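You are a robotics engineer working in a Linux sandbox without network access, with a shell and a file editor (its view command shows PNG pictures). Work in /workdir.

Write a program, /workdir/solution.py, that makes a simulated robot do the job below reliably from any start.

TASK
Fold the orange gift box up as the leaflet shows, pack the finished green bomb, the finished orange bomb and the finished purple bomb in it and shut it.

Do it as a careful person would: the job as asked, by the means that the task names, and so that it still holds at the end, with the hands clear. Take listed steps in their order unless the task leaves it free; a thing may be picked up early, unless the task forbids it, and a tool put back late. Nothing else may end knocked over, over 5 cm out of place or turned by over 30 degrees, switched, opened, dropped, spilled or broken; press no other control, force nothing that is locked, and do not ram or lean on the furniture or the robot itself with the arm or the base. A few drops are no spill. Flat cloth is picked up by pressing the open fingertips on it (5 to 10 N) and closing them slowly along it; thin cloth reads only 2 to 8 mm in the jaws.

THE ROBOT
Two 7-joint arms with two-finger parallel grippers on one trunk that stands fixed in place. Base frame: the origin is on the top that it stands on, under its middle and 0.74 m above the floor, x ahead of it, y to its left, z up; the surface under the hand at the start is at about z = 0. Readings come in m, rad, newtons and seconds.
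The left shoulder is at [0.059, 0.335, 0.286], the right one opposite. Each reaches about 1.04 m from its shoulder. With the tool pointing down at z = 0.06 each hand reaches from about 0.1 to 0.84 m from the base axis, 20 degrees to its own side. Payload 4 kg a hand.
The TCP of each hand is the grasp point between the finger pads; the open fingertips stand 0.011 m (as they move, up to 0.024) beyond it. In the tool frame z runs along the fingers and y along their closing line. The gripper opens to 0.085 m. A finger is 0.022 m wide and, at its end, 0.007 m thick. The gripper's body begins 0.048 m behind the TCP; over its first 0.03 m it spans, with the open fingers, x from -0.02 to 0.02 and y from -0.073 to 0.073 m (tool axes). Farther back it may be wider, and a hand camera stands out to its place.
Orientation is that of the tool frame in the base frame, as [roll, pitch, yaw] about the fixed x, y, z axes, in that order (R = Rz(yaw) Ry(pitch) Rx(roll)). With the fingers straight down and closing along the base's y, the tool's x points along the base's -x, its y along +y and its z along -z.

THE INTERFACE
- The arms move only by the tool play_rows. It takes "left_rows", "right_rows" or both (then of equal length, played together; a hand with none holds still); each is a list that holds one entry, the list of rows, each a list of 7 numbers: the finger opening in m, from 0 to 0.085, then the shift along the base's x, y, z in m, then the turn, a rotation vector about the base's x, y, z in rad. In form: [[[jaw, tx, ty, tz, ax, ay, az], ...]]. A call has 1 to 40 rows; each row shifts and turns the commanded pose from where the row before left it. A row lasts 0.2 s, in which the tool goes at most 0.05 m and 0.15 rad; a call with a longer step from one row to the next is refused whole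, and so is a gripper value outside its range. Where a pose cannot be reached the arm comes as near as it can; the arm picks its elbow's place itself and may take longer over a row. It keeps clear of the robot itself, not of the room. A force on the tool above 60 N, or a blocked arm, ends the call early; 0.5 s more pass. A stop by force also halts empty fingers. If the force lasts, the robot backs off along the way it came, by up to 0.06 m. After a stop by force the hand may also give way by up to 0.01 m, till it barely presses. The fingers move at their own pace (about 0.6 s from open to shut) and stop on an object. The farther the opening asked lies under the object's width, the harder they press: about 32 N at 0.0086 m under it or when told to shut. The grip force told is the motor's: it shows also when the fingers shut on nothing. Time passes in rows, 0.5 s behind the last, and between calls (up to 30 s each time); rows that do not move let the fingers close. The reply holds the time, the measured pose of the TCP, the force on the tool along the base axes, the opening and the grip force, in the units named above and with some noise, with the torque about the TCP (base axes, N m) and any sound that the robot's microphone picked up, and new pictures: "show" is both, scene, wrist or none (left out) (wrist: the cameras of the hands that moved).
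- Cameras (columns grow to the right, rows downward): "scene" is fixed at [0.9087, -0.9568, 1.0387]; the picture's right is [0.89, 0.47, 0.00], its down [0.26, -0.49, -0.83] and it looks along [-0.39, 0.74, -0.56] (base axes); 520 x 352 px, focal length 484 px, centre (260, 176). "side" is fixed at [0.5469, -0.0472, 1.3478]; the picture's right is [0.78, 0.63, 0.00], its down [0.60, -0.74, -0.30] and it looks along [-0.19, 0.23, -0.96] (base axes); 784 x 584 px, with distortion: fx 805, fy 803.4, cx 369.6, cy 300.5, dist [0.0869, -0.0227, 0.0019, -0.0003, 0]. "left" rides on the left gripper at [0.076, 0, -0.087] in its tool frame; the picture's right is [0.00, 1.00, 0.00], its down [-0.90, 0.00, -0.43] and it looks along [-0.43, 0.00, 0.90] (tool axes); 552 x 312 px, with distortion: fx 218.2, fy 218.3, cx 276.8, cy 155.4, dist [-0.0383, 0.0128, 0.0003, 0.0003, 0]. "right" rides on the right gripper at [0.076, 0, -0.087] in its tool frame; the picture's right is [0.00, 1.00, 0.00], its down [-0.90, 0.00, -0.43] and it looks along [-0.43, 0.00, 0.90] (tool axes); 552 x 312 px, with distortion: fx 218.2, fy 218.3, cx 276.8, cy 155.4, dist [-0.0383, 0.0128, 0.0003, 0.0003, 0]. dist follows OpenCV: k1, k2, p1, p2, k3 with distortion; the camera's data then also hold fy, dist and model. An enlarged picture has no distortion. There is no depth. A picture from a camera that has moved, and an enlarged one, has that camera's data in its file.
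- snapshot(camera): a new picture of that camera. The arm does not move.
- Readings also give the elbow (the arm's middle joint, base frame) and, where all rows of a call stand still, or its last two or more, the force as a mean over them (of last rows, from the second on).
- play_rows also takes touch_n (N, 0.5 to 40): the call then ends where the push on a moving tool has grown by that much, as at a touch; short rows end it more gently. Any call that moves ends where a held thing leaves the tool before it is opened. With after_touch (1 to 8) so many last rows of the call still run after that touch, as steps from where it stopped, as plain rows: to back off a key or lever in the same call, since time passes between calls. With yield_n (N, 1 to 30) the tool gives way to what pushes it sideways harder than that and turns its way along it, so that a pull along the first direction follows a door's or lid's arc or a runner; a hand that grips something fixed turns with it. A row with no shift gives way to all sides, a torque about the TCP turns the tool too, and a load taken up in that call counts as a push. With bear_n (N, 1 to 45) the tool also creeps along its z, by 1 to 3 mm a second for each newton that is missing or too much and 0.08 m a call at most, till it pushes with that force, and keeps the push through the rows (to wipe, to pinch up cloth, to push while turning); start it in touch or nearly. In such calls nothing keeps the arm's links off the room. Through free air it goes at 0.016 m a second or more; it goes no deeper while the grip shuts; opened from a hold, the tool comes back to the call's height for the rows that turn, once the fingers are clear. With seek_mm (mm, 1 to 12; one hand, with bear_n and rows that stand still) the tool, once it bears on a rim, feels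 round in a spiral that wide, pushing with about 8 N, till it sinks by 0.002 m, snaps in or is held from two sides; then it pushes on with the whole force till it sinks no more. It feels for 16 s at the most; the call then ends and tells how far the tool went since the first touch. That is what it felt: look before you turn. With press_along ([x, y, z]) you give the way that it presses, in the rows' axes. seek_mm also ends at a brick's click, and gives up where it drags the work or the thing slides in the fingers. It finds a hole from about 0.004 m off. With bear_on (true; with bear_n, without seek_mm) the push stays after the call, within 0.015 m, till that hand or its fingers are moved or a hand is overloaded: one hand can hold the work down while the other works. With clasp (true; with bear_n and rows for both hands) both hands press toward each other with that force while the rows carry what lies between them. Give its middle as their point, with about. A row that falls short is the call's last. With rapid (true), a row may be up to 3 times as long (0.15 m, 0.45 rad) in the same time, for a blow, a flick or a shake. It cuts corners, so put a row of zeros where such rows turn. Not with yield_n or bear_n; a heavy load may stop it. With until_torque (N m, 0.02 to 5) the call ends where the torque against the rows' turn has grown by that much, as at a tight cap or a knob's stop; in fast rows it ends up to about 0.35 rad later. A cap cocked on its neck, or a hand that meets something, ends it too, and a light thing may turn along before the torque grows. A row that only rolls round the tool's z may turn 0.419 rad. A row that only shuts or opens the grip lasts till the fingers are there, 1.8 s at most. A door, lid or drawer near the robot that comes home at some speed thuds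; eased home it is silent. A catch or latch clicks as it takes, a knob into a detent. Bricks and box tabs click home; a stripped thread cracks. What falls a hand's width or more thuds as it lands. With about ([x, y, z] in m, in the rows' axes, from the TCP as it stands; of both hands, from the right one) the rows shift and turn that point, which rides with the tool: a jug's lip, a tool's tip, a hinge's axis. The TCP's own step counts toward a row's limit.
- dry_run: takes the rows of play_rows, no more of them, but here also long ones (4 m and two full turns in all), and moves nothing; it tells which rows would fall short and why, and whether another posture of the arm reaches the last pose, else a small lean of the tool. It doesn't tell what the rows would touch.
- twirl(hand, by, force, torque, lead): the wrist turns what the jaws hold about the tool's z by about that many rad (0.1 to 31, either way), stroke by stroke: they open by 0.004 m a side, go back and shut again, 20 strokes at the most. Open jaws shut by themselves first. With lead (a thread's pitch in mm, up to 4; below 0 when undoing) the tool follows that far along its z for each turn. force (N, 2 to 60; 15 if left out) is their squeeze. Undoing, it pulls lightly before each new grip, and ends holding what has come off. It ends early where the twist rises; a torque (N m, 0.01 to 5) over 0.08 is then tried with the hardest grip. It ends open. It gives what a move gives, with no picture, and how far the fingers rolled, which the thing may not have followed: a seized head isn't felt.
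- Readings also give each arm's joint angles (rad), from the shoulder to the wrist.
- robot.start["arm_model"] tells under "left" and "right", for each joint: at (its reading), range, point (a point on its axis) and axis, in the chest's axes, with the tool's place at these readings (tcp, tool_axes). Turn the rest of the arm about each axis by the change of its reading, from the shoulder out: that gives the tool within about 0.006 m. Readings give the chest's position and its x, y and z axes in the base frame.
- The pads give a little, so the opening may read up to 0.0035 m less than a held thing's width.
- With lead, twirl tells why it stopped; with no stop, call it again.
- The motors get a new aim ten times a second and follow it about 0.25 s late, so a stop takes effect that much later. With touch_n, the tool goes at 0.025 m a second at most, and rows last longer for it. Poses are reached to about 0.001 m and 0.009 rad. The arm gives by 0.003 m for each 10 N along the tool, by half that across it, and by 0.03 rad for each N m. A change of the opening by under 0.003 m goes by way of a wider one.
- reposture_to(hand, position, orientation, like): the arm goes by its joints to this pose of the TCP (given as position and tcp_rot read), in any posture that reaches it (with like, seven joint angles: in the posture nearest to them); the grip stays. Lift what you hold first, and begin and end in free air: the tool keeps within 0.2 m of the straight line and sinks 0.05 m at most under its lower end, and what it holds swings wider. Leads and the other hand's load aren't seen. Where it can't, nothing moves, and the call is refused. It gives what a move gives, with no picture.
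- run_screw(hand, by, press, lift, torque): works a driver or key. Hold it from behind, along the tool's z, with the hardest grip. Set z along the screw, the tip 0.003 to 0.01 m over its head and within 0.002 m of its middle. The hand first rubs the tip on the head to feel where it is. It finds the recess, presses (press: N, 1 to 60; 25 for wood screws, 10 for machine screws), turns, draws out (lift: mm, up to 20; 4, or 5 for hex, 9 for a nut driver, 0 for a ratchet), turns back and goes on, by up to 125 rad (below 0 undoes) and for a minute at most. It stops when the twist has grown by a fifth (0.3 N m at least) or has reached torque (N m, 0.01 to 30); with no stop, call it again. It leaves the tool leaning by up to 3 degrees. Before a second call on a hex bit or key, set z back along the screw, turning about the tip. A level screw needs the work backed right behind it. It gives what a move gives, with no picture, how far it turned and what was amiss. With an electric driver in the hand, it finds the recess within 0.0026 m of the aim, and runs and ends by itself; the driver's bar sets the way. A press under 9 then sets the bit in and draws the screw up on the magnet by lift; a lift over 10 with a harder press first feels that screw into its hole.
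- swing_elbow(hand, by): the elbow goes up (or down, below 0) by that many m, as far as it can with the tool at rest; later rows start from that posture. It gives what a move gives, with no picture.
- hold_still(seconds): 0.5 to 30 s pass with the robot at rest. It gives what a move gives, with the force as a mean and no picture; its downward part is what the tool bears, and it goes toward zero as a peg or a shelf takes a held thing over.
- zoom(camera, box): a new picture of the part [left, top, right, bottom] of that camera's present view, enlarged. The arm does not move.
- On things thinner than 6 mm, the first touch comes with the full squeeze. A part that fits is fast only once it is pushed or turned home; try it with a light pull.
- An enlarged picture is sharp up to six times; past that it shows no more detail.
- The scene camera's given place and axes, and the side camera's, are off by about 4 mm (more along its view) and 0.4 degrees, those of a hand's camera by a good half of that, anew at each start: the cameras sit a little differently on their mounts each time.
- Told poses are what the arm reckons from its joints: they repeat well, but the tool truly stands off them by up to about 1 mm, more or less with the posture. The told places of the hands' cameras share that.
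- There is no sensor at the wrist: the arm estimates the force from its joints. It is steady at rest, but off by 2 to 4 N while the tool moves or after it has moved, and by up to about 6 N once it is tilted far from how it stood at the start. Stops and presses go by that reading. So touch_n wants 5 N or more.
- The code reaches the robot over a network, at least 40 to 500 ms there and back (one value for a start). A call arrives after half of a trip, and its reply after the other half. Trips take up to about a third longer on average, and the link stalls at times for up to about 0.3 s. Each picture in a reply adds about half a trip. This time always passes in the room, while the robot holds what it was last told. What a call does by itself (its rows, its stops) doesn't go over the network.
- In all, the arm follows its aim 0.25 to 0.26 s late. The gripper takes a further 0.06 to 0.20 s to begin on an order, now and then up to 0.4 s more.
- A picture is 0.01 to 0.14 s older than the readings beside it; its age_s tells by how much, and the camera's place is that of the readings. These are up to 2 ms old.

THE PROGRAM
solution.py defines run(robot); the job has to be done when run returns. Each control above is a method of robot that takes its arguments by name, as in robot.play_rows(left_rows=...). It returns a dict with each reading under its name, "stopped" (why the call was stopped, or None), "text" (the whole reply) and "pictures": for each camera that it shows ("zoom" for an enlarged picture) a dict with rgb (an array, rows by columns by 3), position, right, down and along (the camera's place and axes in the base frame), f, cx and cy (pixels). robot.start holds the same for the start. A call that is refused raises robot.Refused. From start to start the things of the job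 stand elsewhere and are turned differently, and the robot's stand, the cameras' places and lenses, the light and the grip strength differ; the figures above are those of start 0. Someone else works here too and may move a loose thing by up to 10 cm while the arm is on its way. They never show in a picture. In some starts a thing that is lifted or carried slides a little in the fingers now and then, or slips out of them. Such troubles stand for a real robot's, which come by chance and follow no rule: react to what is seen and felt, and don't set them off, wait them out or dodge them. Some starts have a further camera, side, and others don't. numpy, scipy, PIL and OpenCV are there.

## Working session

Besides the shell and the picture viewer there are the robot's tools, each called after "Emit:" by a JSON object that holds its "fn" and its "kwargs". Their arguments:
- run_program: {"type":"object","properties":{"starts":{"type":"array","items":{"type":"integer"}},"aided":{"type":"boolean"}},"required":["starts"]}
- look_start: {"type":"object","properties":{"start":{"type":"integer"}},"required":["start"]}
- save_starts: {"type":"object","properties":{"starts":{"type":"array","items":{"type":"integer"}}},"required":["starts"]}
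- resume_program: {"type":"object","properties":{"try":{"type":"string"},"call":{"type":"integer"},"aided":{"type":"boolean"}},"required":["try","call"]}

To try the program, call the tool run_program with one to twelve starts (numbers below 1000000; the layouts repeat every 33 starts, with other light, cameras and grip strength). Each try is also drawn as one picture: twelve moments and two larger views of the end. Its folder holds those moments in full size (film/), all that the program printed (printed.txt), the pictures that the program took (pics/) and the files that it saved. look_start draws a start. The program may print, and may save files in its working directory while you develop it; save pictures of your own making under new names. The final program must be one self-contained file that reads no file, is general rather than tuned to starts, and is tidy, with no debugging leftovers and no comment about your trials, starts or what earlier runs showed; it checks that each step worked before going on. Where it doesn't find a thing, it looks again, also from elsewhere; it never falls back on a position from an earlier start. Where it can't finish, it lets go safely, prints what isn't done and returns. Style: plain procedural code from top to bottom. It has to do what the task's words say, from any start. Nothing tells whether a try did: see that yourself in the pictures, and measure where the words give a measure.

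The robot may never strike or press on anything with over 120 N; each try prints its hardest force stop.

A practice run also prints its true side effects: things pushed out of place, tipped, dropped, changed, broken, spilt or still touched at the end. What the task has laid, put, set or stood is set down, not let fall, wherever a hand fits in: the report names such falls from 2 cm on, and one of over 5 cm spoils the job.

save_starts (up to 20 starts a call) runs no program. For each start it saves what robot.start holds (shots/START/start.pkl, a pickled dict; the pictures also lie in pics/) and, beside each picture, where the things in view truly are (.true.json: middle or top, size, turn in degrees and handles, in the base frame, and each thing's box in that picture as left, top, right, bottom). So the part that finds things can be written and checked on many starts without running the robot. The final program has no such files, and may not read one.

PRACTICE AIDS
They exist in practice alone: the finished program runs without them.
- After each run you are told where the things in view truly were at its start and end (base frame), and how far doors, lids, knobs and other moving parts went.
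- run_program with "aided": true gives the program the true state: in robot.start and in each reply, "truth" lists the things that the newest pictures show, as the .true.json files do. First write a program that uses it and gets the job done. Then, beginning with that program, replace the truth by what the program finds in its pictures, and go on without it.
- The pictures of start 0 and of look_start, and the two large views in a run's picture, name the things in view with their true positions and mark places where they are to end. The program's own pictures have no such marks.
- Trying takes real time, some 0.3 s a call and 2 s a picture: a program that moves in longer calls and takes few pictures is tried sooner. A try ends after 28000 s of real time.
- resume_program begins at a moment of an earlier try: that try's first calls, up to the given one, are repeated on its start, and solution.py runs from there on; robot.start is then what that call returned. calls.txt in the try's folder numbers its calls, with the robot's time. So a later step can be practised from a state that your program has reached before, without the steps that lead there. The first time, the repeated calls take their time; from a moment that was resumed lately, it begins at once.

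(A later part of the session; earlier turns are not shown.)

```bash
cd /workdir && cat src/e_pack.py src/f_shut.py src/c_view.py
```

```text
# ---------------------------------------------------------------- packing

def around_bomb(centre, axes, gap):
    """The pose with the pads' ends just past a bomb's middle."""
    return world_pose(centre + 3.5 * axes[:, 2], axes, gap)


def way_in(X, fwd, gap):
    """The poses that bring a bomb down over the front wall and onto the box's floor."""
    axes = at(1, 0, 0, 0, fwd=fwd)[1]
    return [around_bomb(to_world([X, Y, Z]), axes, gap) for Y, Z in ((-45, 280), (-45, 205), (-8, 138), (-3, 62), (-3, 27))]


def reach_in(fwd):
    move(arm(1), way_in(0, fwd, 50))


def room_at_bomb(hand, centre, axes, obstacles=()):
    tall = [thing for thing in S.things if thing[1] > 100] + ROBOT_PARTS
    return min(hand_room(hand, *around_bomb(centre + [0, 0, z], axes, 50)[:2], [*tall, *obstacles]) for z in (0, 120, 245))


def packing_room():
    """The room to reach into the box with hands that get at the bombs, the box being well clear of these."""
    def clear_of_bombs(boxes):
        return clearance(*placed_at(card, boxes), 0, 0, around)

    card, outside = card_points([S.angles]), [centre for centre in S.bombs.values() if not in_box(centre)]
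    around, able = [(disc(*centre[:2], 75), 1) for centre in outside], set()
    for centre in outside:
        margins = {hand: max(room_at_bomb(hand, centre, pointing_down(yaw)) for yaw in range(0, 360, 30)) for hand in HANDS}
        able.add(tuple(hand for hand in HANDS if margins[hand] >= min(20, max(margins.values()))))
    return all_of([any_of([room_for([(reach_in, fwd)], [S.angles], hand) for hand in hands for fwd in (0, 20)]) for hands in able]
                  + [room_within([(clear_of_bombs,)])])


def box_obstacles():
    """The open box's tray and lid, each as a map of distances and a height."""
    X, Y, _ = np.moveaxis(to_box(np.stack([MAP_X, MAP_Y, 0 * MAP_X], -1)), -1, 0)
    return [(distance_from((abs(X) < 110) & (Y > front) & (Y < back)), height) for front, back, height in ((-55, 55, 72), (0, 105, 230))]


def choose_grip(colour, X):
    """The hand, its lean and its axes at the bomb that suit both the picking and the putting."""
    def worth(choice):
        hand, fwd, axes = choice
        putting = way_in(X, fwd, 50)
        room = min([40, room_at_bomb(hand, centre, axes, box)] + [hand_room(hand, *pose[:2], S.things + ROBOT_PARTS) for pose in putting]
                   + [np.linalg.norm(centre + y * axes[:, 1] - place) - 25 for y in (-43, 43) for place in neighbours])
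        swing = abs(split(hand, around_bomb(centre, axes, 50))[1] - split(hand, putting[0])[1])
        return room - 0.5 * fwd - 0.03 * swing - 0.01 * abs(centre[1] - SHOULDER[hand][1])

    centre, neighbours = S.bombs[colour], [place for name, place in S.bombs.items() if name != colour]
    box = [] if in_box(centre) else box_obstacles()
    return max(((hand, fwd, turn(z=yaw) @ at(1, 0, 0, 0, fwd=fwd)[1]) for hand in HANDS for fwd in (0, 10, 20) for yaw in range(-180, 180, 10)), key=worth)


def holds_bomb(hand):
    return 46 < measured(hand)[2] < 60 and S.last[hand + '_grip_force'] > 1.5


def in_box(centre):
    X, Y, _ = to_box(centre)
    return abs(X) < 100 and abs(Y) < 48


def find_again(colour):
    """Look for a bomb from above; returns its tilt and the heading of its top.

    The orange one does not show against the card: if it was let go in or over the box and is not clearly seen elsewhere, it lies in it."""
    last, lies = S.bombs[colour], [(None, 0, 0, 0.68 if in_box(S.bombs[colour]) else 0.45)]
    for x, y in [(last[0] + 60, last[1])] + [(440, 0), (300, 280), (300, -280)] * (not in_box(last)):
        views = views_from_above(x, y)
        centre, fit = seek_bomb(views, colour, last)
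        dbg_bomb(colour, centre, fit)
        if fit > 0.3 and in_box(centre):
            lies.append((centre, 0, 0, 1))
        elif fit > -0.1 and not in_box(centre) and not (in_box(last) and last[2] < 60):
            views = views_from_above(centre[0] + 60, centre[1])
            lies.append(seek_lie(views, colour, seek_bomb(views, colour, centre)[0]))
            dbg_bomb(colour, lies[-1][0], lies[-1][3])
            dbg_log('lie', lies[-1][1:3])
        if lies[-1][3] > 0.72:
            break
    centre, tilt, heading, _ = max(lies, key=lambda lie: lie[3])
    if centre is None and not in_box(last):
        raise Failed(f'the {colour} bomb is not to be seen')
    S.bombs[colour] = last if centre is None else centre
    note_things()
    return tilt, heading


def close_on_bomb(hand, gap):
    """Close the fingers from this opening, in small steps, until they press lightly. Tells whether they then hold a bomb."""
    move(hand, [(shifted(S.aim[hand], gap=gap), 4)])
    while S.last[hand + '_grip_force'] < 3.8 and gap > 44:
        gap -= 1.1 - S.last[hand + '_grip_force'] / 5
        move(hand, [shifted(S.aim[hand], gap=gap), (shifted(S.aim[hand], gap=gap), 2)])
        dbg('closed %s at %.1f' % (S.last[hand + '_grip_force'], gap), hand)
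    return holds_bomb(hand)


def stand_up(colour):
    """Grip a fallen bomb across its axis, turn it toward upright as far as the hand can lean, and set it down on a free spot."""
    def around(centre, yaw, lean, gap=50):
        axes = turn(z=yaw) @ turn(y=-lean) @ pointing_down(0)
        return around_bomb(centre + 4.5 * axes[:, 2], axes, gap)

    def room(hand, centre, yaw, lean):
        return np.min([hand_room(hand, *backed(around(centre + [0, 0, z], yaw, lean), back)[:2], obstacles) for z in (0, 250) for back in (0, 45)], 0)

    def worths(goal_yaw):
        margin = np.min([free, room(hand, spots, goal_yaw, end), room(hand, spots, goal_yaw, 0)], 0)
        return np.minimum(margin, 25) - 0.03 * np.linalg.norm(spots - centre, axis=1) - 0.03 * abs(wrap(goal_yaw - yaw))

    (tilt, heading), centre = find_again(colour), S.bombs[colour]
    if not tilt:
        return
    obstacles = [thing for thing in S.things if on_map(thing[0], *centre[:2]) > 0] + box_obstacles() + ROBOT_PARTS
    grips = [(hand, heading + 90 - 90 * way, lean, np.clip(lean + way * tilt, -45, 55)) for hand in HANDS for way in SIDES for lean in range(-45, 56, 10)]
    hand, yaw, lean, end = max(grips, key=lambda grip: min(room(grip[0], centre, *grip[1:3]), 12) + 0.25 * abs(grip[3] - grip[2]) - 0.02 * abs(grip[3]))
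    if room(hand, centre, yaw, lean) < -40:
        raise Failed(f'no hand gets at the fallen {colour} bomb')
    spots = lattice(range(120, 600, 20), range(-600, 601, 20), [31])
    free = np.min([on_map(distance, *spots.T[:2]) for distance in (S.table, S.board, *(thing[0] for thing in obstacles))], 0) - 42
    goal_yaw = max(range(0, 360, 15), key=lambda goal_yaw: worths(goal_yaw).max())
    start = around(centre, yaw, lean, 80)
    dbg_log('stand', hand, yaw, lean, end, room(hand, centre, yaw, lean), goal_yaw, worths(goal_yaw).max(), spots[worths(goal_yaw).argmax()])
    park(other(hand))
    travel({hand: high(backed(start, 45))})
    move(hand, [backed(start, 45), (start, 6)])
    if not close_on_bomb(hand, 57):
        raise Failed(f'the fallen {colour} bomb was not gripped')
    goal = around(spots[worths(goal_yaw).argmax()], goal_yaw, end, S.aim[hand][2])
    move(hand, [(shifted(S.aim[hand], dz=15), 3), high(S.aim[hand])])
    travel({hand: high(goal)})
    if holds_bomb(hand):
        S.bombs[colour], opened = goal[0], shifted(goal, gap=goal[2] + 12)
        move(hand, [shifted(goal, dz=20), (goal, 4), (opened, 6), (backed(opened, 45), 4), high(backed(opened, 45))])


def pick_up(colour, hand, axes):
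    """Home in on a bomb, close on it gently and lift it. Returns the pose in which it was gripped."""
    first = S.bombs[colour]
    travel({hand: around_bomb(first + [0, 0, 245], axes, 72)})
    for height in (170, 60):
        for _ in range(3):
            aimed = S.bombs[colour]
            move(hand, [around_bomb(aimed + [0, 0, height], axes, 72)])
            centre, fit = seek_bomb([take_view(hand)], colour, aimed)
            dbg_bomb(colour, centre, fit)
            if fit < 0.35 or np.linalg.norm(centre - first) > 25:
                raise Failed(f'the {colour} bomb is no longer where it was')
            S.bombs[colour] = centre
            if np.linalg.norm(centre - aimed) < 10:
                break
    move(hand, [around_bomb(centre + [0, 0, 45], axes, 72), (around_bomb(centre, axes, 72), 5), (around_bomb(centre, axes, 57), 3)])
    holding, gripped = close_on_bomb(hand, 54.5), S.aim[hand]
    if not holding or move(hand, [(shifted(gripped, dz=15), 3), shifted(gripped, dz=115)], carrying=True):
        raise Failed(f'the {colour} bomb was not picked up')
    return gripped


def put_in(colour, hand, fwd, X, gripped):
    """Carry the held bomb over the box, look at the box once more and set the bomb down in it; if that cannot be done, put it back."""
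    def carry_to(poses, step):
        lost = move(hand, poses, step=step, carrying=True) or not holds_bomb(hand)
        S.bombs[colour] = measured(hand)[0]
        if lost:
            raise Failed(f'the {colour} bomb slipped')

    gap = gripped[2]
    try:
        carry_to([high(gripped)] + way_in(X, fwd, gap)[:2], 35)
        look([hand])
        path = way_in(X, fwd, gap)
        carry_to([path[2], path[3], (path[4], 6)], 25)
    except Failed:
        if holds_bomb(hand):
            carry_to([high(S.aim[hand]), high(gripped), shifted(gripped, dz=15), (gripped, 3)], 25)
        raise
    dbg('down', hand)
    move(hand, [(shifted(path[4], gap=gap + 6), 3), shifted(path[2], gap=gap + 6)])


def pack(colour, side):
    """Set a bomb down near the box's middle, slide it to that side (0: leave it there) and see that it is inside."""
    def finger(X, Z):
        return at(side, X, 0, Z, fwd=fwd, y=-7)

    hand, fwd, axes = choose_grip(colour, 15 * side)
    dbg('grip %s %s %s %.0f' % (colour, hand, fwd, angle_of(*axes[:2, 0])))
    park(other(hand))
    if in_box(S.bombs[colour]):
        travel({hand: way_in(0, fwd, 0)[1]})
    else:
        put_in(colour, hand, fwd, 15 * side, pick_up(colour, hand, axes))
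    if side:
        move(hand, [finger(-21, 135), (finger(-21, 135), 5), finger(-21, 65), (finger(-21, 17), 5), (finger(33, 17), 10), finger(20, 17), finger(0, 135)])
    move(hand, [way_in(0, fwd, 0)[1]])
    find_again(colour)
    if in_box(S.bombs[colour]):
        del S.bombs[colour]


# ---------------------------------------------------------------- shutting
# The hand of `side` works on the lid, while a fingertip of the other hand backs the box.

def backstop(side, X, Y):
    return at(-side, X, Y, 44, lean=62, fwd=-11, x=11)


def way_behind(side):
    return [shifted(backstop(side, 135, 68), dz=110), backstop(side, 130, 68), backstop(side, 66, 68)]


def on_tuck(lid, tuck, s):
    """Y and Z of the spot on the tuck's outer face that lies s from its crease."""
    a = lid + tuck
    return np.array([53 - 98.9 * sin(lid) - s * sin(a) + 1.25 * cos(a), 69.45 + 98.9 * cos(lid) + s * cos(a) + 1.25 * sin(a)])


def bend_lid(side, lid0, tuck0):
    """Bring the lid forward and the tuck in with one fingertip, on the tuck's end and then on its face, and hold them so."""
    def finger(a):
        tuck = np.interp(a, [lid0 + tuck0, max(lid0 + tuck0 + 10, 60), 90, 140], [tuck0, 75, 93, 121])
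        fwd = np.interp(a, [40, 110, 160], [-28, 0, 8])
        s, x = (63, 10) if a - fwd < 90 else (42, -11)
        return at(side, -50, *on_tuck(a - tuck, tuck, s), lean=5, fwd=fwd, x=x)

    hand, stopper, first, way = arm(side), arm(-side), lid0 + tuck0, way_behind(side)
    play([{hand: at(side, 200, -40, 260), stopper: way[0]}, {hand: at(side, -50, -10, 270, lean=5), stopper: way[1]}])
    move(hand, [shifted(finger(first - 12), dz=40)] + [(finger(first - a), 2) for a in (12, 8, 4, 0)]
         + [finger(a) for a in np.arange(first + 3, 101, 3)])
    dbg('upright', hand)
    play([{stopper: way[2]}, {stopper: backstop(side, 66, 53), 'rows': 5}] + [{hand: finger(a)} for a in range(102, 167, 3)] + [{'rows': 30}])
    dbg('bent', hand)
    move(hand, [(at(side, -50, -85, 110, lean=5), 10), at(side, -45, -90, 180, lean=5), at(side, 100, -80, 220, lean=8)])
    play([{stopper: pose} for pose in way[::-1]] + [{hand: ready(side), stopper: ready(-side)}])


def shut_lid(side, yaw, lid0, tuck0):
    """With the open hand astride the lid's edge, the front finger guides the tuck inside the front wall and the rear one presses the lid home."""
    def astride(front, rear):
        span = np.subtract(rear, front)
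        return at(side, -35, *(front + span / 2), yaw, lean=3, fwd=angle_of(*span), gap=np.hypot(*span))

    def guiding(lid, tuck, s, gap=84):
        fwd = np.interp(lid + tuck, [90, 170, 187], [-10, 12, 20])
        return astride(on_tuck(lid, tuck, s), on_tuck(lid, tuck, s) + gap * np.array([cos(fwd), sin(fwd)]))

    def on_lid(lid):
        return np.array([51 - 43 * sin(lid) + 1.25 * cos(lid), 69.45 + 43 * cos(lid) + 1.25 * sin(lid)])

    hand, stopper, way = arm(side), arm(-side), way_behind(side)
    start, entry = guiding(min(lid0, 62) - 4, tuck0 - 10, 45), np.interp(lid0, [40, 50], [48, 40]) if lid0 + tuck0 < 150 else 62
    play([{hand: at(side, 100, -40, 240, yaw, gap=84), stopper: way[0]}, {hand: shifted(start, dz=220 - start[0][2]), stopper: way[1]},
          {stopper: way[2], 'rows': 4}])
    sync(stopper)
    play([{stopper: backstop(side, 66, 52), 'rows': 5}, {hand: start}])
    dbg('stopper', stopper)
    move(hand, [guiding(min(lid0, 62) * (1 - t * t) + entry * t * t, tuck0 + (121 - tuck0) * t, 45 - 9 * t) for t in np.linspace(0, 1, 22)])
    dbg('entry', hand)
    move(hand, [guiding(lid, 121, 36, 84 - 30 * t) for t, lid in zip(np.linspace(0, 1, 10), np.linspace(entry, 65, 10))])
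    dbg('inside', hand)
    dbg('stopper', stopper)
    move(hand, [(astride([-39, 79], on_lid(71)), 5)])
    dbg('lid pressed', hand)
    move(hand, [(astride([-62, 77], on_lid(71)), 6)])
    dbg('handed over', hand)
    move(hand, [(astride([-68, 72], on_lid(84)), 6), (astride([-68, 64], on_lid(96)), 6)])
    dbg('home', hand)
    move(hand, [(astride([-51, 63], on_lid(96)), 6), (astride([-51, 63], on_lid(96)), 40)])
    dbg('held', hand)
    move(hand, [(astride([-64, 64], on_lid(96)), 4), (astride([-64, 85], [8, 85]), 8), astride([-64, 160], [8, 160])])
    play([{stopper: pose} for pose in way[::-1]] + [{hand: ready(side), stopper: ready(-side)}])


# ---------------------------------------------------------------- the table and what stands on it

def from_above(views, image_of):
    """A map of the table's plane: the mean of an image over the views that show each cell, and their number."""
    total, count = 0, 0
    for view in views:
        u, v, _ = project(view, np.stack([MAP_X, MAP_Y, 0 * MAP_X], -1))
        total, count = total + pixel(image_of(view) * view.free, u, v), count + pixel(view.free, u, v, False)
    return total / np.maximum(count, 1), count


def find_table(views):
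    """Take the rectangle that holds the most cells of the table's colour and the fewest others."""
    def best_span(sums):
        rise = np.r_[0, np.cumsum(sums)]
        end = (rise - np.minimum.accumulate(rise)).argmax()
        return slice(rise[:end + 1].argmin(), end)

    def rectangle(yaw):
        cells = [np.rint((cos(a) * MAP_X + sin(a) * MAP_Y)[::2, ::2] / 8 + 150).astype(int) for a in (yaw, yaw + 90)]
        turned, across = np.bincount((300 * cells[0] + cells[1]).ravel(), votes[::2, ::2].ravel(), 90000).reshape(300, 300), slice(110, 190)
        for _ in range(3):
            along = best_span(turned[:, across].sum(1))
            across = best_span(turned[along].sum(0))
        return turned[along, across].sum(), yaw, along, across

    votes, _ = from_above(views, lambda view: np.where((abs(view.chroma) < 0.1) & (view.shade > -0.8), 1, np.where(view.card > 0, -0.3, -1)))
    _, yaw, *spans = max(map(rectangle, range(-45, 45)), key=lambda found: found[0])
    inside = [abs((cos(a) * MAP_X + sin(a) * MAP_Y) / 8 + 150.5 - (span.start + span.stop) / 2) < (span.stop - span.start) / 2
              for a, span in zip((yaw, yaw + 90), spans)]
    S.table = -distance_from(inside[0] & inside[1])


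def bomb_pixels(view, colour):
    """1 where the picture has the bomb's colour, -1 where it has not, 0 where it cannot tell."""
    red, green, blue = np.moveaxis(view.colour, -1, 0)
    if colour == 'orange':
        return view.card * ~near_card(view, 3)
    mine = (green > 1.2 * red) & (green > 1.2 * blue) if colour == 'green' else (blue > 1.35 * green) & (red > 1.1 * green)
    return (2. * (mine & (view.colour.sum(-1) > 0.3)) - 1) * view.free


def resting(places):
    """The middles of bombs that rest at these places."""
    return np.c_[places, BOMB_RADIUS + np.where(on_map(S.board, *places.T) < 8, BOARD_HEIGHT, 0)]


def sight_axes(view, points):
    """The ways to the right, down and ahead as the camera looks at these points."""
    rays = points - view.place
    right = np.cross(view.axes[:, 1], rays)
    return [way / np.linalg.norm(way, axis=-1, keepdims=True) for way in (right, np.cross(rays, right), rays)]


def seek_bomb(views, colour, near=None):
    """The best place for a ball of that colour, with other colours around it, and how well it fits (up to 1)."""
    def fits(places):
        centres, total, count = resting(places), 0, 0
        for view, image in zip(views, images):
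            right, down, _ = sight_axes(view, centres)
            seen = pixel(image, *project(view, centres[:, None] + ring[:, :1] * right[:, None] + ring[:, 1:] * down[:, None])[:2])
            total, count = total + seen @ signs, count + abs(seen) @ abs(signs)
        return centres, total / (count + 0.2 * len(views)) - (0 if near is None else np.linalg.norm(centres[:, :2] - near[:2], axis=1) / 1500)

    ring = BOMB_RADIUS * np.array([[share * cos(a), share * sin(a)] for share in (0.6, 0.88, 1.12, 1.3) for a in range(0, 360, 20)])
    signs, images = np.repeat([1, 1, -1, -1], 18) / 72, [bomb_pixels(view, colour) for view in views]
    places = np.stack([MAP_X, MAP_Y, 0 * MAP_X + 32], -1)[(S.table > -10) & (S.leaflet > -20) & (MAP_X > -50)]
    places = places[sum(pixel(ndimage.maximum_filter(image, 5), *project(view, places)[:2]) for view, image in zip(views, images)) > 0, :2]
    if not len(places):
        return near, -1
    centres, scores = fits(places)
    centres, scores = fits(centres[scores.argmax(), :2] + lattice(range(-6, 7), range(-6, 7)))
    return centres[scores.argmax()], scores.max()


def seek_lie(views, colour, near):
    """Fit the part of a bomb that its cup leaves bare. Returns its middle, its tilt, the heading of its top and the overlap (up to 1)."""
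    lies = np.r_[[[0, 0]], lattice(BOMB_TILTS, range(0, 360, 10))]
    tops = np.c_[sin(lies[:, 0]) * cos(lies[:, 1]), sin(lies[:, 0]) * sin(lies[:, 1]), cos(lies[:, 0])]
    centres, spots = resting(near[:2] + lattice(*[range(-20, 21, 2)] * 2)), lattice(*[np.linspace(-1.25, 1.25, 26)] * 2)
    depth, both, either = 1 - dot(spots, spots), 0, 1
    for view in views:
        right, down, ahead = sight_axes(view, near)
        across = spots @ [right, down]
        bare = np.float32((depth > 0) & ((across - np.sqrt(abs(depth)) * ahead) @ tops.T > -0.2))
        image, (u, v, distance) = np.float32(bomb_pixels(view, colour)), project(view, near)
        found = np.argwhere(image > 0)[:, ::-1]
        found = found[np.hypot(*(found - [u, v]).T) < 38 * view.f / distance]
        if len(found) > 20:
            cv2.fillConvexPoly(image, cv2.convexHull(np.int32(found)), 1)
        seen = pixel(image, *project(view, centres[:, None] + 25 * across)[:2])
        both, either = both + np.float32(seen > 0) @ bare, either + (seen > 0).sum(1, keepdims=True) + np.float32((seen < 0) + 0.2 * (seen == 0)) @ bare
    fits = both / either
    i, j = np.unravel_index((fits - 0.07 * (lies[:, 0] > 0)).argmax(), fits.shape)
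    return centres[i], *lies[j], fits[i, j]


def find_leaflet(views):
    """The distances from the leaflet, which is known by its orange drawings."""
    drawn, count = from_above(views, lambda view: (view.chroma > 0.2) & ~near_card(view, 6))
    drawn = ndimage.binary_opening((drawn > 0.22) & (count > 0) & (S.table > 25) & (S.board > 60), iterations=2)
    if not drawn.any():
        return disc(0, 0, -1000)
    groups, _ = ndimage.label(distance_from(drawn) < 70)
    cells = np.argwhere(drawn & (groups == np.bincount(groups[drawn]).argmax()))
    return distance_from(cv2.fillConvexPoly(np.zeros(drawn.shape, np.uint8), cv2.convexHull(np.int32(cells[:, ::-1])), 1) > 0) - 25


def note_things():
    """List what the hands and the card must keep clear of, each as a map of distances and a height."""
    S.things = [(S.board, BOARD_HEIGHT + 1), (S.leaflet, 280)] + [(disc(*centre[:2], 30), 74) for centre in S.bombs.values() if not in_box(centre)]


def find_things(views):
    """Find the bombs, the board under them and the leaflet. Tells whether all bombs were seen."""
    S.board, S.leaflet, found = disc(0, 0, np.inf), disc(0, 0, -1000), {}
    for colour in ('green', 'purple', 'orange'):
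        found[colour], fit = seek_bomb(views, colour, np.mean([*found.values()], 0) if colour == 'orange' else None)
        dbg_log(colour, found[colour], '%.2f' % fit)
        if fit < 0.35:
            return False
    a, b = max(((a, b) for a in found.values() for b in found.values()), key=lambda ends: np.linalg.norm(ends[0] - ends[1]))
    X, Y, _ = np.moveaxis(to_box(np.stack([MAP_X, MAP_Y, 0 * MAP_X], -1), [*(a + b)[:2] / 2, angle_of(*(b - a)[:2])]), -1, 0)
    S.bombs, S.board = found, distance_from((abs(X) < 50 + np.linalg.norm(b - a) / 2) & (abs(Y) < 60))
    S.leaflet = find_leaflet(views)
    note_things()
    return True


# ---------------------------------------------------------------- looking

def views_from_above(x, y, yaw=0):
    travel({hand: world_pose([np.clip(x, 300, 450), np.clip(y, -280, 280) + side * 150, 380], pointing_down(side * yaw), 85)
            for hand, side in zip(HANDS, SIDES)})
    return [take_view(hand) for hand in HANDS]


def survey():
    """Find the table, the flat blank and the other things, and learn from the blank how the cameras sit on the hands."""
    def fitted(views, box):
        return refine(views, box, {}, dict.fromkeys(NAMES, 0.01), (2.5, 0.25))

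    for x, y in ((440, 0), (400, 200), (400, -200)):
        S.table, S.mounts = -disc(150, 0, 380), {hand: np.zeros(6) for hand in HANDS}
        views = views_from_above(x, y)
        find_table(views)
        for view in views:
            read_colours(view)
        box, _, _, met = max((fitted(views, box) for box in seek_box(views, np.array([300., 0, 0]), {}, 400, 180)), key=lambda fit: fit[3])
        if met < 0.5:
            continue
        x, y, _ = to_world([0, 59, 0], box)
        for yaw in (60, -60, 0):
            views += views_from_above(x + 45 * cos(yaw), y, yaw)
        S.box, _, S.mounts, met = fitted(views, box)
        find_table(views)
        dbg_seen('survey', met)
        if met > 0.7 and find_things(views):
            return
    raise Failed('finding the blank and the bombs')


def look(hands=HANDS):
    """See where the box is and what the creases that were worked on have come to."""
    if not follow([take_view(hand) for hand in hands]):
        raise Failed('the box is not as expected')


def look_from_above():
    """Find the box from above, if need be from several places. Returns the views."""
    x, y, _ = to_world([0, 59, 0])
    for spot, reach in (((x + 45, y), 130), ((x, y, 50), 200), ((440, 0), 400), ((400, 200), 400), ((400, -200), 400)):
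        views = views_from_above(*spot)
        if follow(views, reach):
            return views
        S.hoped = {**S.angles, **S.hoped}
    raise Failed('finding the box again')
```

```bash
cd /workdir && cat mock.py world.py; sed -n 195,278p src/c_track.py; cat src/dev.py watch.py; python3 ikg.py | cut -c1-200 | head -60
```

```text
"""kinematic dry test of the flow: mock.py RUN (survey from recorded pictures, everything after it as hoped)"""
import sys,pickle,time
from recs import load
exec(open('solution.py').read())
R=load(sys.argv[1])
class Mock:
    class Refused(Exception): pass
    def __init__(s):
        s.p={h:[np.array([.38,k*.33,.32]),pointing_down(0),.085] for h,k in zip(HANDS,(1,-1))}; s.t=0; s.n=0; s.ball={h:False for h in HANDS}; s.start=s.reply(); s.rec=None
    def reply(s,stopped=None):
        r=dict(stopped=stopped,text='click',clock=s.t)
        for h,(p,ax,g) in s.p.items():
            reach=1000*p-WRIST_BACK*ax[:,2]-SHOULDER[h]; L=np.linalg.norm(reach); out=reach/L; up=np.array([0,0,1])-out*out[2]; run=(UPPER_ARM**2-FOREARM**2+L*L)/2/L
            ball=.044<g<.0485
            r.update({h+'_position':p,h+'_tcp_rot':Rotation.from_matrix(ax).as_euler('xyz'),h+'_finger_gap':.05 if ball else g,h+'_grip_force':5*ball,h+'_contact_force':[0,0,0],
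                      h+'_elbow':(SHOULDER[h]+run*out+up/np.linalg.norm(up)*np.sqrt(max(UPPER_ARM**2-run**2,0)))/1000})
        return r
    def play_rows(s,touch_n=None,left_rows=None,right_rows=None,**k):
        for h,rows in zip(HANDS,(left_rows,right_rows)):
            for r in (rows or [[]])[0]:
                assert np.linalg.norm(r[1:4])<=.05 and np.linalg.norm(r[4:])<=.15 and 0<=r[0]<=.085,r
                s.p[h]=[s.p[h][0]+r[1:4],Rotation.from_rotvec(r[4:]).as_matrix()@s.p[h][1],r[0]]
        s.t+=.5+.2*len((left_rows or right_rows)[0]); return s.reply('changed by' if touch_n else None)
    def hold_still(s,seconds): s.t+=seconds; return s.reply()
    def reposture_to(s,hand,position,**k): s.p[hand][:2]=np.array(position),pointing_down(0); return s.reply()
    def snapshot(s,camera):
        s.n+=1; return {'pictures':{camera:R[min((s.n-1)//2,3)]['pics'][camera]}}
    def swing_elbow(s,**k): return s.reply()
    def zoom(s,**k): return {}
def dbg_look(*a): pass
def dbg_shot(*a): SHOTS.append(0)
_survey=survey
def survey():
    _survey()
    global follow,seek_bomb,take_view
    def follow(v,reach=0): S.angles={**S.angles,**S.hoped}; S.hoped={}; log('look',S.last['clock']); return True
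    def seek_bomb(v,c,near): return near,(0 if in_box(near) else .7)
    def take_view(h): SHOTS.append(0)
t=time.time(); run(Mock()); print('cpu',time.time()-t,'clock',S.last['clock'],'pictures',len(SHOTS))
"""true layouts for offline planning"""
import json,glob,numpy as np
def loadG():
    G={}; exec(''.join(open(f).read() for f in sorted(glob.glob('src/[a-y]_*.py'))),G)
    for k in 'dbg dbg_note dbg_stop dbg_view dbg_look log'.split(): G[k]=lambda *a,**k:None
    return G
TAB={int(k):v for k,v in json.load(open('tables.json')).items()}
TAB.update({2:[0,432,-660],23:[0,476,-404],28:[-45,372,-505],29:[-45,372,-505],18:[0,730,-500],30:[0,730,-520]})
def truth(s):
    d={}
    for f in glob.glob(f'shots/{s}/pics/*.true.json'):
        for t in json.load(open(f))['things']: d[t['name']]=t
    return d
def setup(G,s):
    S=G['S']; d=truth(s); X,Y=G['MAP_X'],G['MAP_Y']; cos,sin=G['cos'],G['sin']
    def rect(cx,cy,a,hu,hv): return (abs((X-cx)*cos(a)+(Y-cy)*sin(a))<hu)&(abs(-(X-cx)*sin(a)+(Y-cy)*cos(a))<hv)
    a,e,v0=TAB[s][:3]; a=round(a/45)*45; u,v=e-400,v0+550
    S.table=-G['distance_from'](rect(u*cos(a)-v*sin(a),u*sin(a)+v*cos(a),a,400,550))
    B={c:1000*np.array(d[f'finished {c} bomb']['centre']) for c in('green','orange','purple')}; S.bombs=B; w=B['purple']-B['green']
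    S.things=[(np.min([G['disc'](*p[:2],30) for p in B.values()],0),74),(G['distance_from'](rect(*B['orange'][:2],G['angle_of'](*w[:2]),140,60)),13)]
    if s in(18,30): cx,cy,a={18:(571,-46,-104),30:(568,135,-94)}[s]; S.things.append((G['distance_from'](rect(cx,cy,a,215,90)),280))
    b=d['orange gift box']; S.box=np.array([1000*b['centre'][0],1000*b['centre'][1],b['yaw']])
    for h in G['HANDS']: S.aim[h]=G['ready'](1)
    S.last={h+k:v for h in G['HANDS'] for k,v in(('_position',[0,0,0]),('_tcp_rot',[0,0,0]),('_finger_gap',0))}
            met, total = met + hits, total + sought
        state += np.linalg.solve(normal, pull)
    return state[:3], dict(zip(NAMES, state[3:])), {hand: state[mount_at[hand]] for hand in HANDS}, met / max(total, 1)


def drawn_card(view, pose):
    """The model as a picture: where there is card, and whether it stands (1) or lies (-1) there."""
    image = np.zeros(view.evidence.shape, np.float32)
    outlines = [(np.array(PANELS[name][3]) @ axes[:, :2].T + shift, axes[:, 2]) for name, axes, shift in zip(NAMES, *pose)]
    for outline, normal in sorted(outlines, key=lambda panel: panel[0][:, 2].mean()):
        u, v, _ = project(view, outline)
        upward = normal[2] * np.sign(normal @ (view.place - outline[0]))
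        cv2.fillConvexPoly(image, np.int32(np.c_[u, v] * 8), (1, float(np.interp(upward, [0.3, 0.85], [1, -1]))), shift=3)
    return image


def near_card(view, pixels):
    return cv2.dilate(drawn_card(view, posed(S.box, S.angles))[..., 0], np.ones((2 * pixels + 1,) * 2, np.uint8)) > 0


def likeness(views, box, angles):
    """How well a shape agrees with the views."""
    pose = posed(box, angles)
    return sum(np.vdot(view.evidence, drawn_card(view, pose)) for view in views)


def seek_box(views, box, angles, reach, swing, unsure=()):
    """A few poses near `box` in which the panels that do not hang on an unsure crease lie well on card."""
    def best_of(boxes, points):
        spots = np.stack(np.broadcast_arrays(*placed_at(points, boxes), points[:, 2]), -1)
        cover = sum(pixel(view.evidence[..., 0], *project(view, spots)[:2]).mean(-1) for view in views)
        return cover.max(), boxes[cover.argmax()]

    outlines = [outline for name, outline in folded(angles).items() if not any(hangs_on(name, crease) for crease in unsure if crease != 'floor')]
    inner, outer = (np.concatenate([share * along_outline(outline, spacing)[0] + (1 - share) * outline.mean(0) for outline in outlines])
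                    for share, spacing in ((0.65, 45), (0.93, 28)))
    shifts, near = np.arange(-reach, reach + 1, 10 + reach / 50), np.arange(-16, 17, 4)
    covers, boxes = zip(*[best_of(box + lattice(shifts, shifts, [yaw]), inner) for yaw in np.arange(-swing, swing + 1, 6)])
    peaks = np.flatnonzero(covers == ndimage.maximum_filter1d(covers, 5))
    return [best_of(boxes[peak] + lattice(near, near, np.arange(-8, 9, 2)), outer)[1] for peak in sorted(peaks, key=lambda peak: -covers[peak])[:5]]


def seek_creases(views, box, angles, hoped):
    """The angles of the creases in `hoped` that suit the views best, searched from where they were and from where they should be."""
    turns = [{name: 1} for name in hoped if name != 'floor']
    turns += [{name: 1, child: way} for name in hoped for child in hoped if PANELS[child][0] == name for way in [1 if name == 'floor' else -1]]

    def worth(shape):
        return likeness(views, box, shape) - 1.5 * sum(min(abs(shape[name] - hoped[name]), 40) for name in hoped)

    def climbed(angles):
        for steps in (np.arange(-120, 121, 6), np.arange(-18, 19, 3), np.arange(-4, 5)):
            for ways in turns:
                tries = [{**angles, **{name: angles[name] + way * step for name, way in ways.items()}} for step in sorted(steps, key=abs)]
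                angles = max((shape for shape in tries if all(RANGES[name][0] <= shape[name] <= RANGES[name][1] for name in ways) or shape == angles),
                             key=worth)
        return angles

    return max(climbed({**angles, **hoped}), climbed(angles), key=worth) if hoped else angles


RANGES = {name: (-60, 125) if name[0] in ('ear', 'wing') or name in ('lid', 'tuck') else (0, 45 if name == 'floor' else 112) for name in NAMES}


def follow(views, reach=130):
    """Find the box's pose anew, and the angles of the creases in S.hoped. Tells whether the outline then fits the pictures."""
    def fitted(box):
        fit = refine(views, box, seek_creases(views, box, angles, hoped), play_of)
        return refine(views, fit[0], seek_creases(views, fit[0], angles, {name: fit[1][name] for name in hoped}), play_of) if hoped else fit

    angles, hoped = {name: angle(name) for name in NAMES}, S.hoped
    play_of = {name: 15 if name in hoped else 0.01 if name == 'floor' else 2.5 for name in NAMES}
    fits = [fitted(S.box)]
    if hoped and fits[0][3] < 0.9:
        fits += [fit for fit in [refine(views, S.box, {**angles, **hoped}, play_of)] if fit[3] > fits[0][3] + 0.06]
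    if fits[-1][3] < 0.72:
        fits += [fitted(box) for box in seek_box(views, S.box, angles, reach, min(0.45 * reach, 180), hoped)[:3]]
    box, found, _, met = max(fits, key=lambda fit: fit[3])
    fitting = met > (0.58 if apart(box, S.box) < 250 else 0.8)
    if fitting:
        loose = ('front', 'back', 'lid') if found['back'] > 50 else ()
        S.box, S.angles, S.hoped = box, {name: np.clip(found[name], *RANGES[name]) if name in (*hoped, *loose) else angles[name] for name in NAMES}, {}
    dbg_seen('look', met, hoped)
    return fitting
# ---- development only
import builtins
np.set_printoptions(precision=1,suppress=True,linewidth=200)
_log=open('log.txt','w'); T={}; ONLY=[]; CAM={}
def log(*a): builtins.print(*a,file=_log); _log.flush()
def dbg_note(r):
    for l in (r.get('text') or '').split('\n'):
        if 'click' in l or 'thud' in l or 'crack' in l: log('  SOUND',l[:200])
    t=r.get('truth')
    if t:
        if isinstance(t,dict): t=t.get('things',t)
        for x in t: T[x['name'].replace('orange gift box ','')]=x
    return r
def dbg_stop(why):
    if ('changed by' not in why and ('held thing' not in why or S.bombs and A().get('TF',0)>30)) or 'other arm' in why: log('  STOP',why[:200], [l for l in S.last['text'].split('\n') if 'short' in l][0][:300] if 'reach' in why else '')
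def A(): return {''.join(w[0] for w in k.split()).upper():v['now'] for k,v in T.items() if 'now' in v and (not ONLY or ''.join(w[0] for w in k.split()).upper() in ONLY)}
def brief():
    if 'orange gift box' not in T: return ''
    b=T['orange gift box']
    return f"[{b['centre'][0]*1000:.0f} {b['centre'][1]*1000:.0f} {b['yaw']:.0f}"+(f" t{b['tilt']}" if b['tilt'] else '')+'] '+' '.join(f'{k}={v:.0f}' for k,v in sorted(A().items()) if abs(v)>1.5)
def dbg(t,h=None,q=False):
    if S.rehearsal is not None: return
    s=''
    if h:
        s=f"{h[0]} {tip(h).round(0)} F{force(h).round(0)} g{measured(h)[2]:.0f}".replace('. ',' ').replace('.]',']')
        if q: s+=' q'+str(np.degrees(S.last[h+'_joint angles']).round().astype(int))
    log(t,' '.join(s.split()),brief())
def true_box():
    t=T['orange gift box']; S.box=np.array([t['centre'][0]*1000,t['centre'][1]*1000,t['yaw']],float)
def dbg_all():
    r=dbg_note(S.robot.snapshot(camera='side')); CAM['side']=r['pictures']['side']
def dbg_look(X=0,Y=0,Z=60,half=200,cam='scene'):
    if cam not in CAM: CAM[cam]=(S.robot.start.get('pictures') or {}).get(cam) or S.robot.snapshot(camera=cam)['pictures'][cam]
    c=CAM[cam]; P=to_world([X,Y,Z])/1000-c['position']; z=P@c['along']
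    u=c['cx']+c['f']*(P@c['right'])/z; v=c['cy']+c['f']*(P@c['down'])/z
    H,W=c['rgb'].shape[:2]; a=half/1000*c['f']/z; b=a*H/W
    dbg_note(S.robot.zoom(camera=cam,box=[int(max(0,u-a)),int(max(0,v-b)),int(min(W,u+a)),int(min(H,v+b))]))
def dbg_view(*a,**k): pass
def dbg_save(n): pass
LOCAL=False
def dbg_quiet():
    if not LOCAL: S.robot.zoom(camera='left',box=[270,0,280,6])
# ---- development: compares what is seen with the truth, records pictures
import pickle
TNAMES={'front':'front wall','back':'back wall','lid':'lid','tuck':'tuck flap'}
for _s,_n in((1,'right'),(-1,'left')):
    TNAMES.update({('ear',_s,1):_n+' back ear',('ear',_s,-1):_n+' front ear',('wing',_s):_n+' lid wing',('outer',_s):_n+' outer wall',('top',_s):_n+' wall top',('inner',_s):_n+' inner wall'})
SHOTS=[]
def short(n): return n[:2].upper() if isinstance(n,str) else n[0][0].upper()+''.join('+' if k>0 else '-' for k in n[1:])
def true_state():
    if 'orange gift box' not in T: return None
    t=T['orange gift box']
    return dict(box=np.array([t['centre'][0]*1000,t['centre'][1]*1000,t['yaw']],float),tilt=t['tilt'],angles={k:T[n]['now'] for k,n in TNAMES.items() if n in T},
        bombs={c:1000*np.array(T[f'finished {c} bomb']['centre']) for c in('green','orange','purple') if f'finished {c} bomb' in T})
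def dbg_log(*a): log(' ',*a)
def dbg_snap(r): return dbg_note(r)
def dbg_shot(hand,shot):
    p=dict(shot); p['rgb']=cv2.imencode('.png',np.asarray(p['rgb']))[1]
    with open('shots.pkl','ab') as f: pickle.dump(dict(hand=hand,pic=p,last={k:v for k,v in S.last.items() if k not in('pictures','truth')},truth=true_state(),
        box=S.box,angles=dict(S.angles),hoped=dict(S.hoped),mounts=dict(S.mounts),bombs=dict(S.bombs),holder=bool(S.holder)),f)
    SHOTS.append(hand)
def dbg_seen(tag,met,hoped=()):
    t=true_state(); s=f'  #{len(SHOTS)} {tag} {met:.2f} t={S.last["clock"]:.0f}'
    if t:
        e=S.box-t['box']-[*(turn(z=t['box'][2])@[0,-51*(1-cos(t['tilt'])),0])[:2],0]; e[2]=wrap(e[2]); ta={**t['angles'],'floor':t['tilt']}
        s+=f' err{e} '+' '.join('%s=%.0f/%.0f'%(short(k),angle(k),ta.get(k,np.nan)) for k in hoped)
    else: s+=f' {S.box} '+' '.join('%s=%.0f'%(short(k),angle(k)) for k in hoped)
    if tag=='survey': s+=str([np.r_[m[:3],10*m[3:]] for m in S.mounts.values()]).replace('array','')
    log(s)
def dbg_bomb(colour,centre,fit):
    t=true_state(); log(f'  #{len(SHOTS)} bomb {colour} {fit:.2f}',centre,'err',centre-t['bombs'][colour] if t and centre is not None and colour in t['bombs'] else '')
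def dbg_end():
    dbg('end'); t=true_state(); log('clock',S.last['clock'],t and {c:to_box(p,t['box']).round() for c,p in t['bombs'].items()})
    if S.box is not None: dbg_look(0,0,50,170); dbg_quiet()
179
0 14 tcp [251. 231. 317.] elbow [-36. 504. 657.] wrist [200. 300. 614.] x-y -540 [-114.   28. -148.  123.   11.   66. -125.]
0 17 tcp [237. 245. 300.] elbow [-80. 510. 640.] wrist [174. 331. 591.] x-y -590 [-124.   33. -151.  129.    8.   62. -138.]
1 2 tcp [237. 245. 240.] elbow [-64. 497. 652.] wrist [174. 331. 530.] x-y -560 [-122.   30. -144.  139.   10.   48. -135.]
194
0 2 tcp [237. 240. 246.] elbow [-82. 191. 657.] wrist [184. 312. 542.] x-y -273 [-46. -28. -28. 137. -32.  67. -64.]
0 5 tcp [235. 238. 255.] elbow [-88. 204. 659.] wrist [196. 293. 557.] x-y -292 [-42. -27. -31. 133. -27.  68. -59.]
0 8 tcp [234. 236. 265.] elbow [-88. 221. 664.] wrist [207. 273. 571.] x-y -309 [-38. -25. -34. 129. -23.  70. -53.]
0 11 tcp [233. 235. 274.] elbow [-82. 240. 672.] wrist [219. 253. 583.] x-y -322 [-35. -23. -37. 125. -18.  72. -47.]
0 14 tcp [231. 233. 284.] elbow [-70. 260. 680.] wrist [231. 233. 593.] x-y -330 [-31. -20. -40. 122. -13.  74. -40.]
4 20 tcp [237. 242. 240.] elbow [-34. 535. 642.] wrist [174. 327. 530.] x-y -569 [-110.   33. -141.  139.   17.   49. -148.]
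190
0 23 tcp [142. 171. 153.] elbow [-15. 365. 699.] wrist [139. 238. 456.] x-y -380 [ 21. -11. -22. 151. -24.  33. 113.]
0 26 tcp [134. 181. 170.] elbow [-56. 393. 686.] wrist [123. 248. 472.] x-y -449 [ 26. -18. -17. 150. -21.  39. 131.]
0 29 tcp [126. 190. 186.] elbow [-83. 431. 669.] wrist [107. 258. 488.] x-y -514 [ 33. -24. -12. 149. -16.  44. 146.]
0 32 tcp [119. 200. 203.] elbow [-95. 475. 649.] wrist [ 91. 268. 503.] x-y -570 [ 41. -30.  -9. 148. -11.  50. 159.]
0 35 tcp [111. 210. 219.] elbow [-91. 521. 629.] wrist [ 75. 278. 519.] x-y -612 [ 50. -35.  -7. 146.  -6.  55. 170.]
0 38 tcp [ 95. 187. 220.] elbow [-70. 517. 640.] wrist [ 48. 252. 519.] x-y -588 [ 54. -33. -17. 144.  -7.  53. 172.]
0 50 tcp [ 96. 144. 144.] elbow [ -2. 383. 699.] wrist [ 44. 207. 443.] x-y -385 [ 35. -10. -50. 152.   2.  22. 151.]
0 53 tcp [ 95. 145. 147.] elbow [ -7. 390. 697.] wrist [ 44. 207. 446.] x-y -396 [ 37. -12. -47. 152.  -0.  24. 153.]
0 56 tcp [ 95. 145. 147.] elbow [ -7. 390. 697.] wrist [ 44. 207. 446.] x-y -396 [ 37. -12. -47. 152.  -0.  24. 153.]
0 59 tcp [ 95. 145. 147.] elbow [ -7. 390. 697.] wrist [ 44. 207. 446.] x-y -396 [ 37. -12. -47. 152.  -0.  24. 153.]
0 62 tcp [ 95. 145. 147.] elbow [ -6. 389. 697.] wrist [ 44. 207. 446.] x-y -395 [ 37. -11. -48. 152.   0.  24. 153.]
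0 65 tcp [ 95. 145. 147.] elbow [ -6. 389. 697.] wrist [ 44. 207. 445.] x-y -395 [ 37. -11. -48. 152.   0.  24. 153.]
0 68 tcp [ 88. 153. 184.] elbow [-41. 450. 676.] wrist [ 37. 215. 483.] x-y -491 [ 47. -21. -34. 147.  -7.  38. 162.]
0 71 tcp [104. 219. 243.] elbow [-84. 558. 609.] wrist [ 62. 287. 542.] x-y -641 [ 57. -40.  -6. 142.  -3.  63. 177.]
0 74 tcp [107. 220. 300.] elbow [-101.  556.  602.] wrist [ 64. 289. 599.] x-y -658 [ 53. -41.  -5. 132.  -4.  74. 173.]
0 77 tcp [113. 224. 300.] elbow [-142.  526.  599.] wrist [ 71. 295. 598.] x-y -668 [ 43. -42.  -4. 132.  -6.  75. 161.]
0 80 tcp [119. 227. 300.] elbow [-175.  488.  598.] wrist [ 78. 300. 598.] x-y -662 [ 33. -42.  -3. 132.  -9.  76. 149.]
0 83 tcp [126. 230. 300.] elbow [-198.  443.  599.] wrist [ 85. 306. 597.] x-y -641 [ 22. -42.  -3. 132. -12.  77. 137.]
0 86 tcp [132. 234. 300.] elbow [-212.  394.  601.] wrist [ 92. 312. 597.] x-y -605 [ 12. -41.  -2. 132. -14.  78. 124.]
0 89 tcp [139. 237. 300.] elbow [-215.  344.  605.] wrist [ 99. 317. 596.] x-y -558 [  2. -41.  -3. 132. -16.  80. 111.]
0 92 tcp [145. 241. 300.] elbow [-207.  295.  609.] wrist [106. 323. 596.] x-y -502 [ -9. -40.  -3. 132. -18.  82.  97.]
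0 95 tcp [151. 244. 300.] elbow [-191.  250.  614.] wrist [112. 329. 595.] x-y -441 [-19. -39.  -4. 132. -20.  84.  83.]
0 98 tcp [158. 247. 300.] elbow [-168.  209.  618.] wrist [119. 334. 594.] x-y -377 [-29. -38.  -6. 132. -22.  86.  69.]
0 101 tcp [164. 251. 300.] elbow [-139.  173.  622.] wrist [126. 340. 594.] x-y -313 [-39. -37.  -8. 132. -23.  88.  54.]
0 104 tcp [171. 254. 300.] elbow [-106.  144.  625.] wrist [133. 346. 593.] x-y -250 [-50. -36. -11. 131. -24.  91.  38.]
0 107 tcp [177. 257. 300.] elbow [-70. 119. 626.] wrist [140. 351. 593.] x-y -189 [-60. -36. -14. 131. -25.  93.  22.]
0 110 tcp [184. 261. 300.] elbow [-30.  99. 626.] wrist [147. 357. 592.] x-y -129 [-70. -36. -17. 131. -26.  95.   6.]
```

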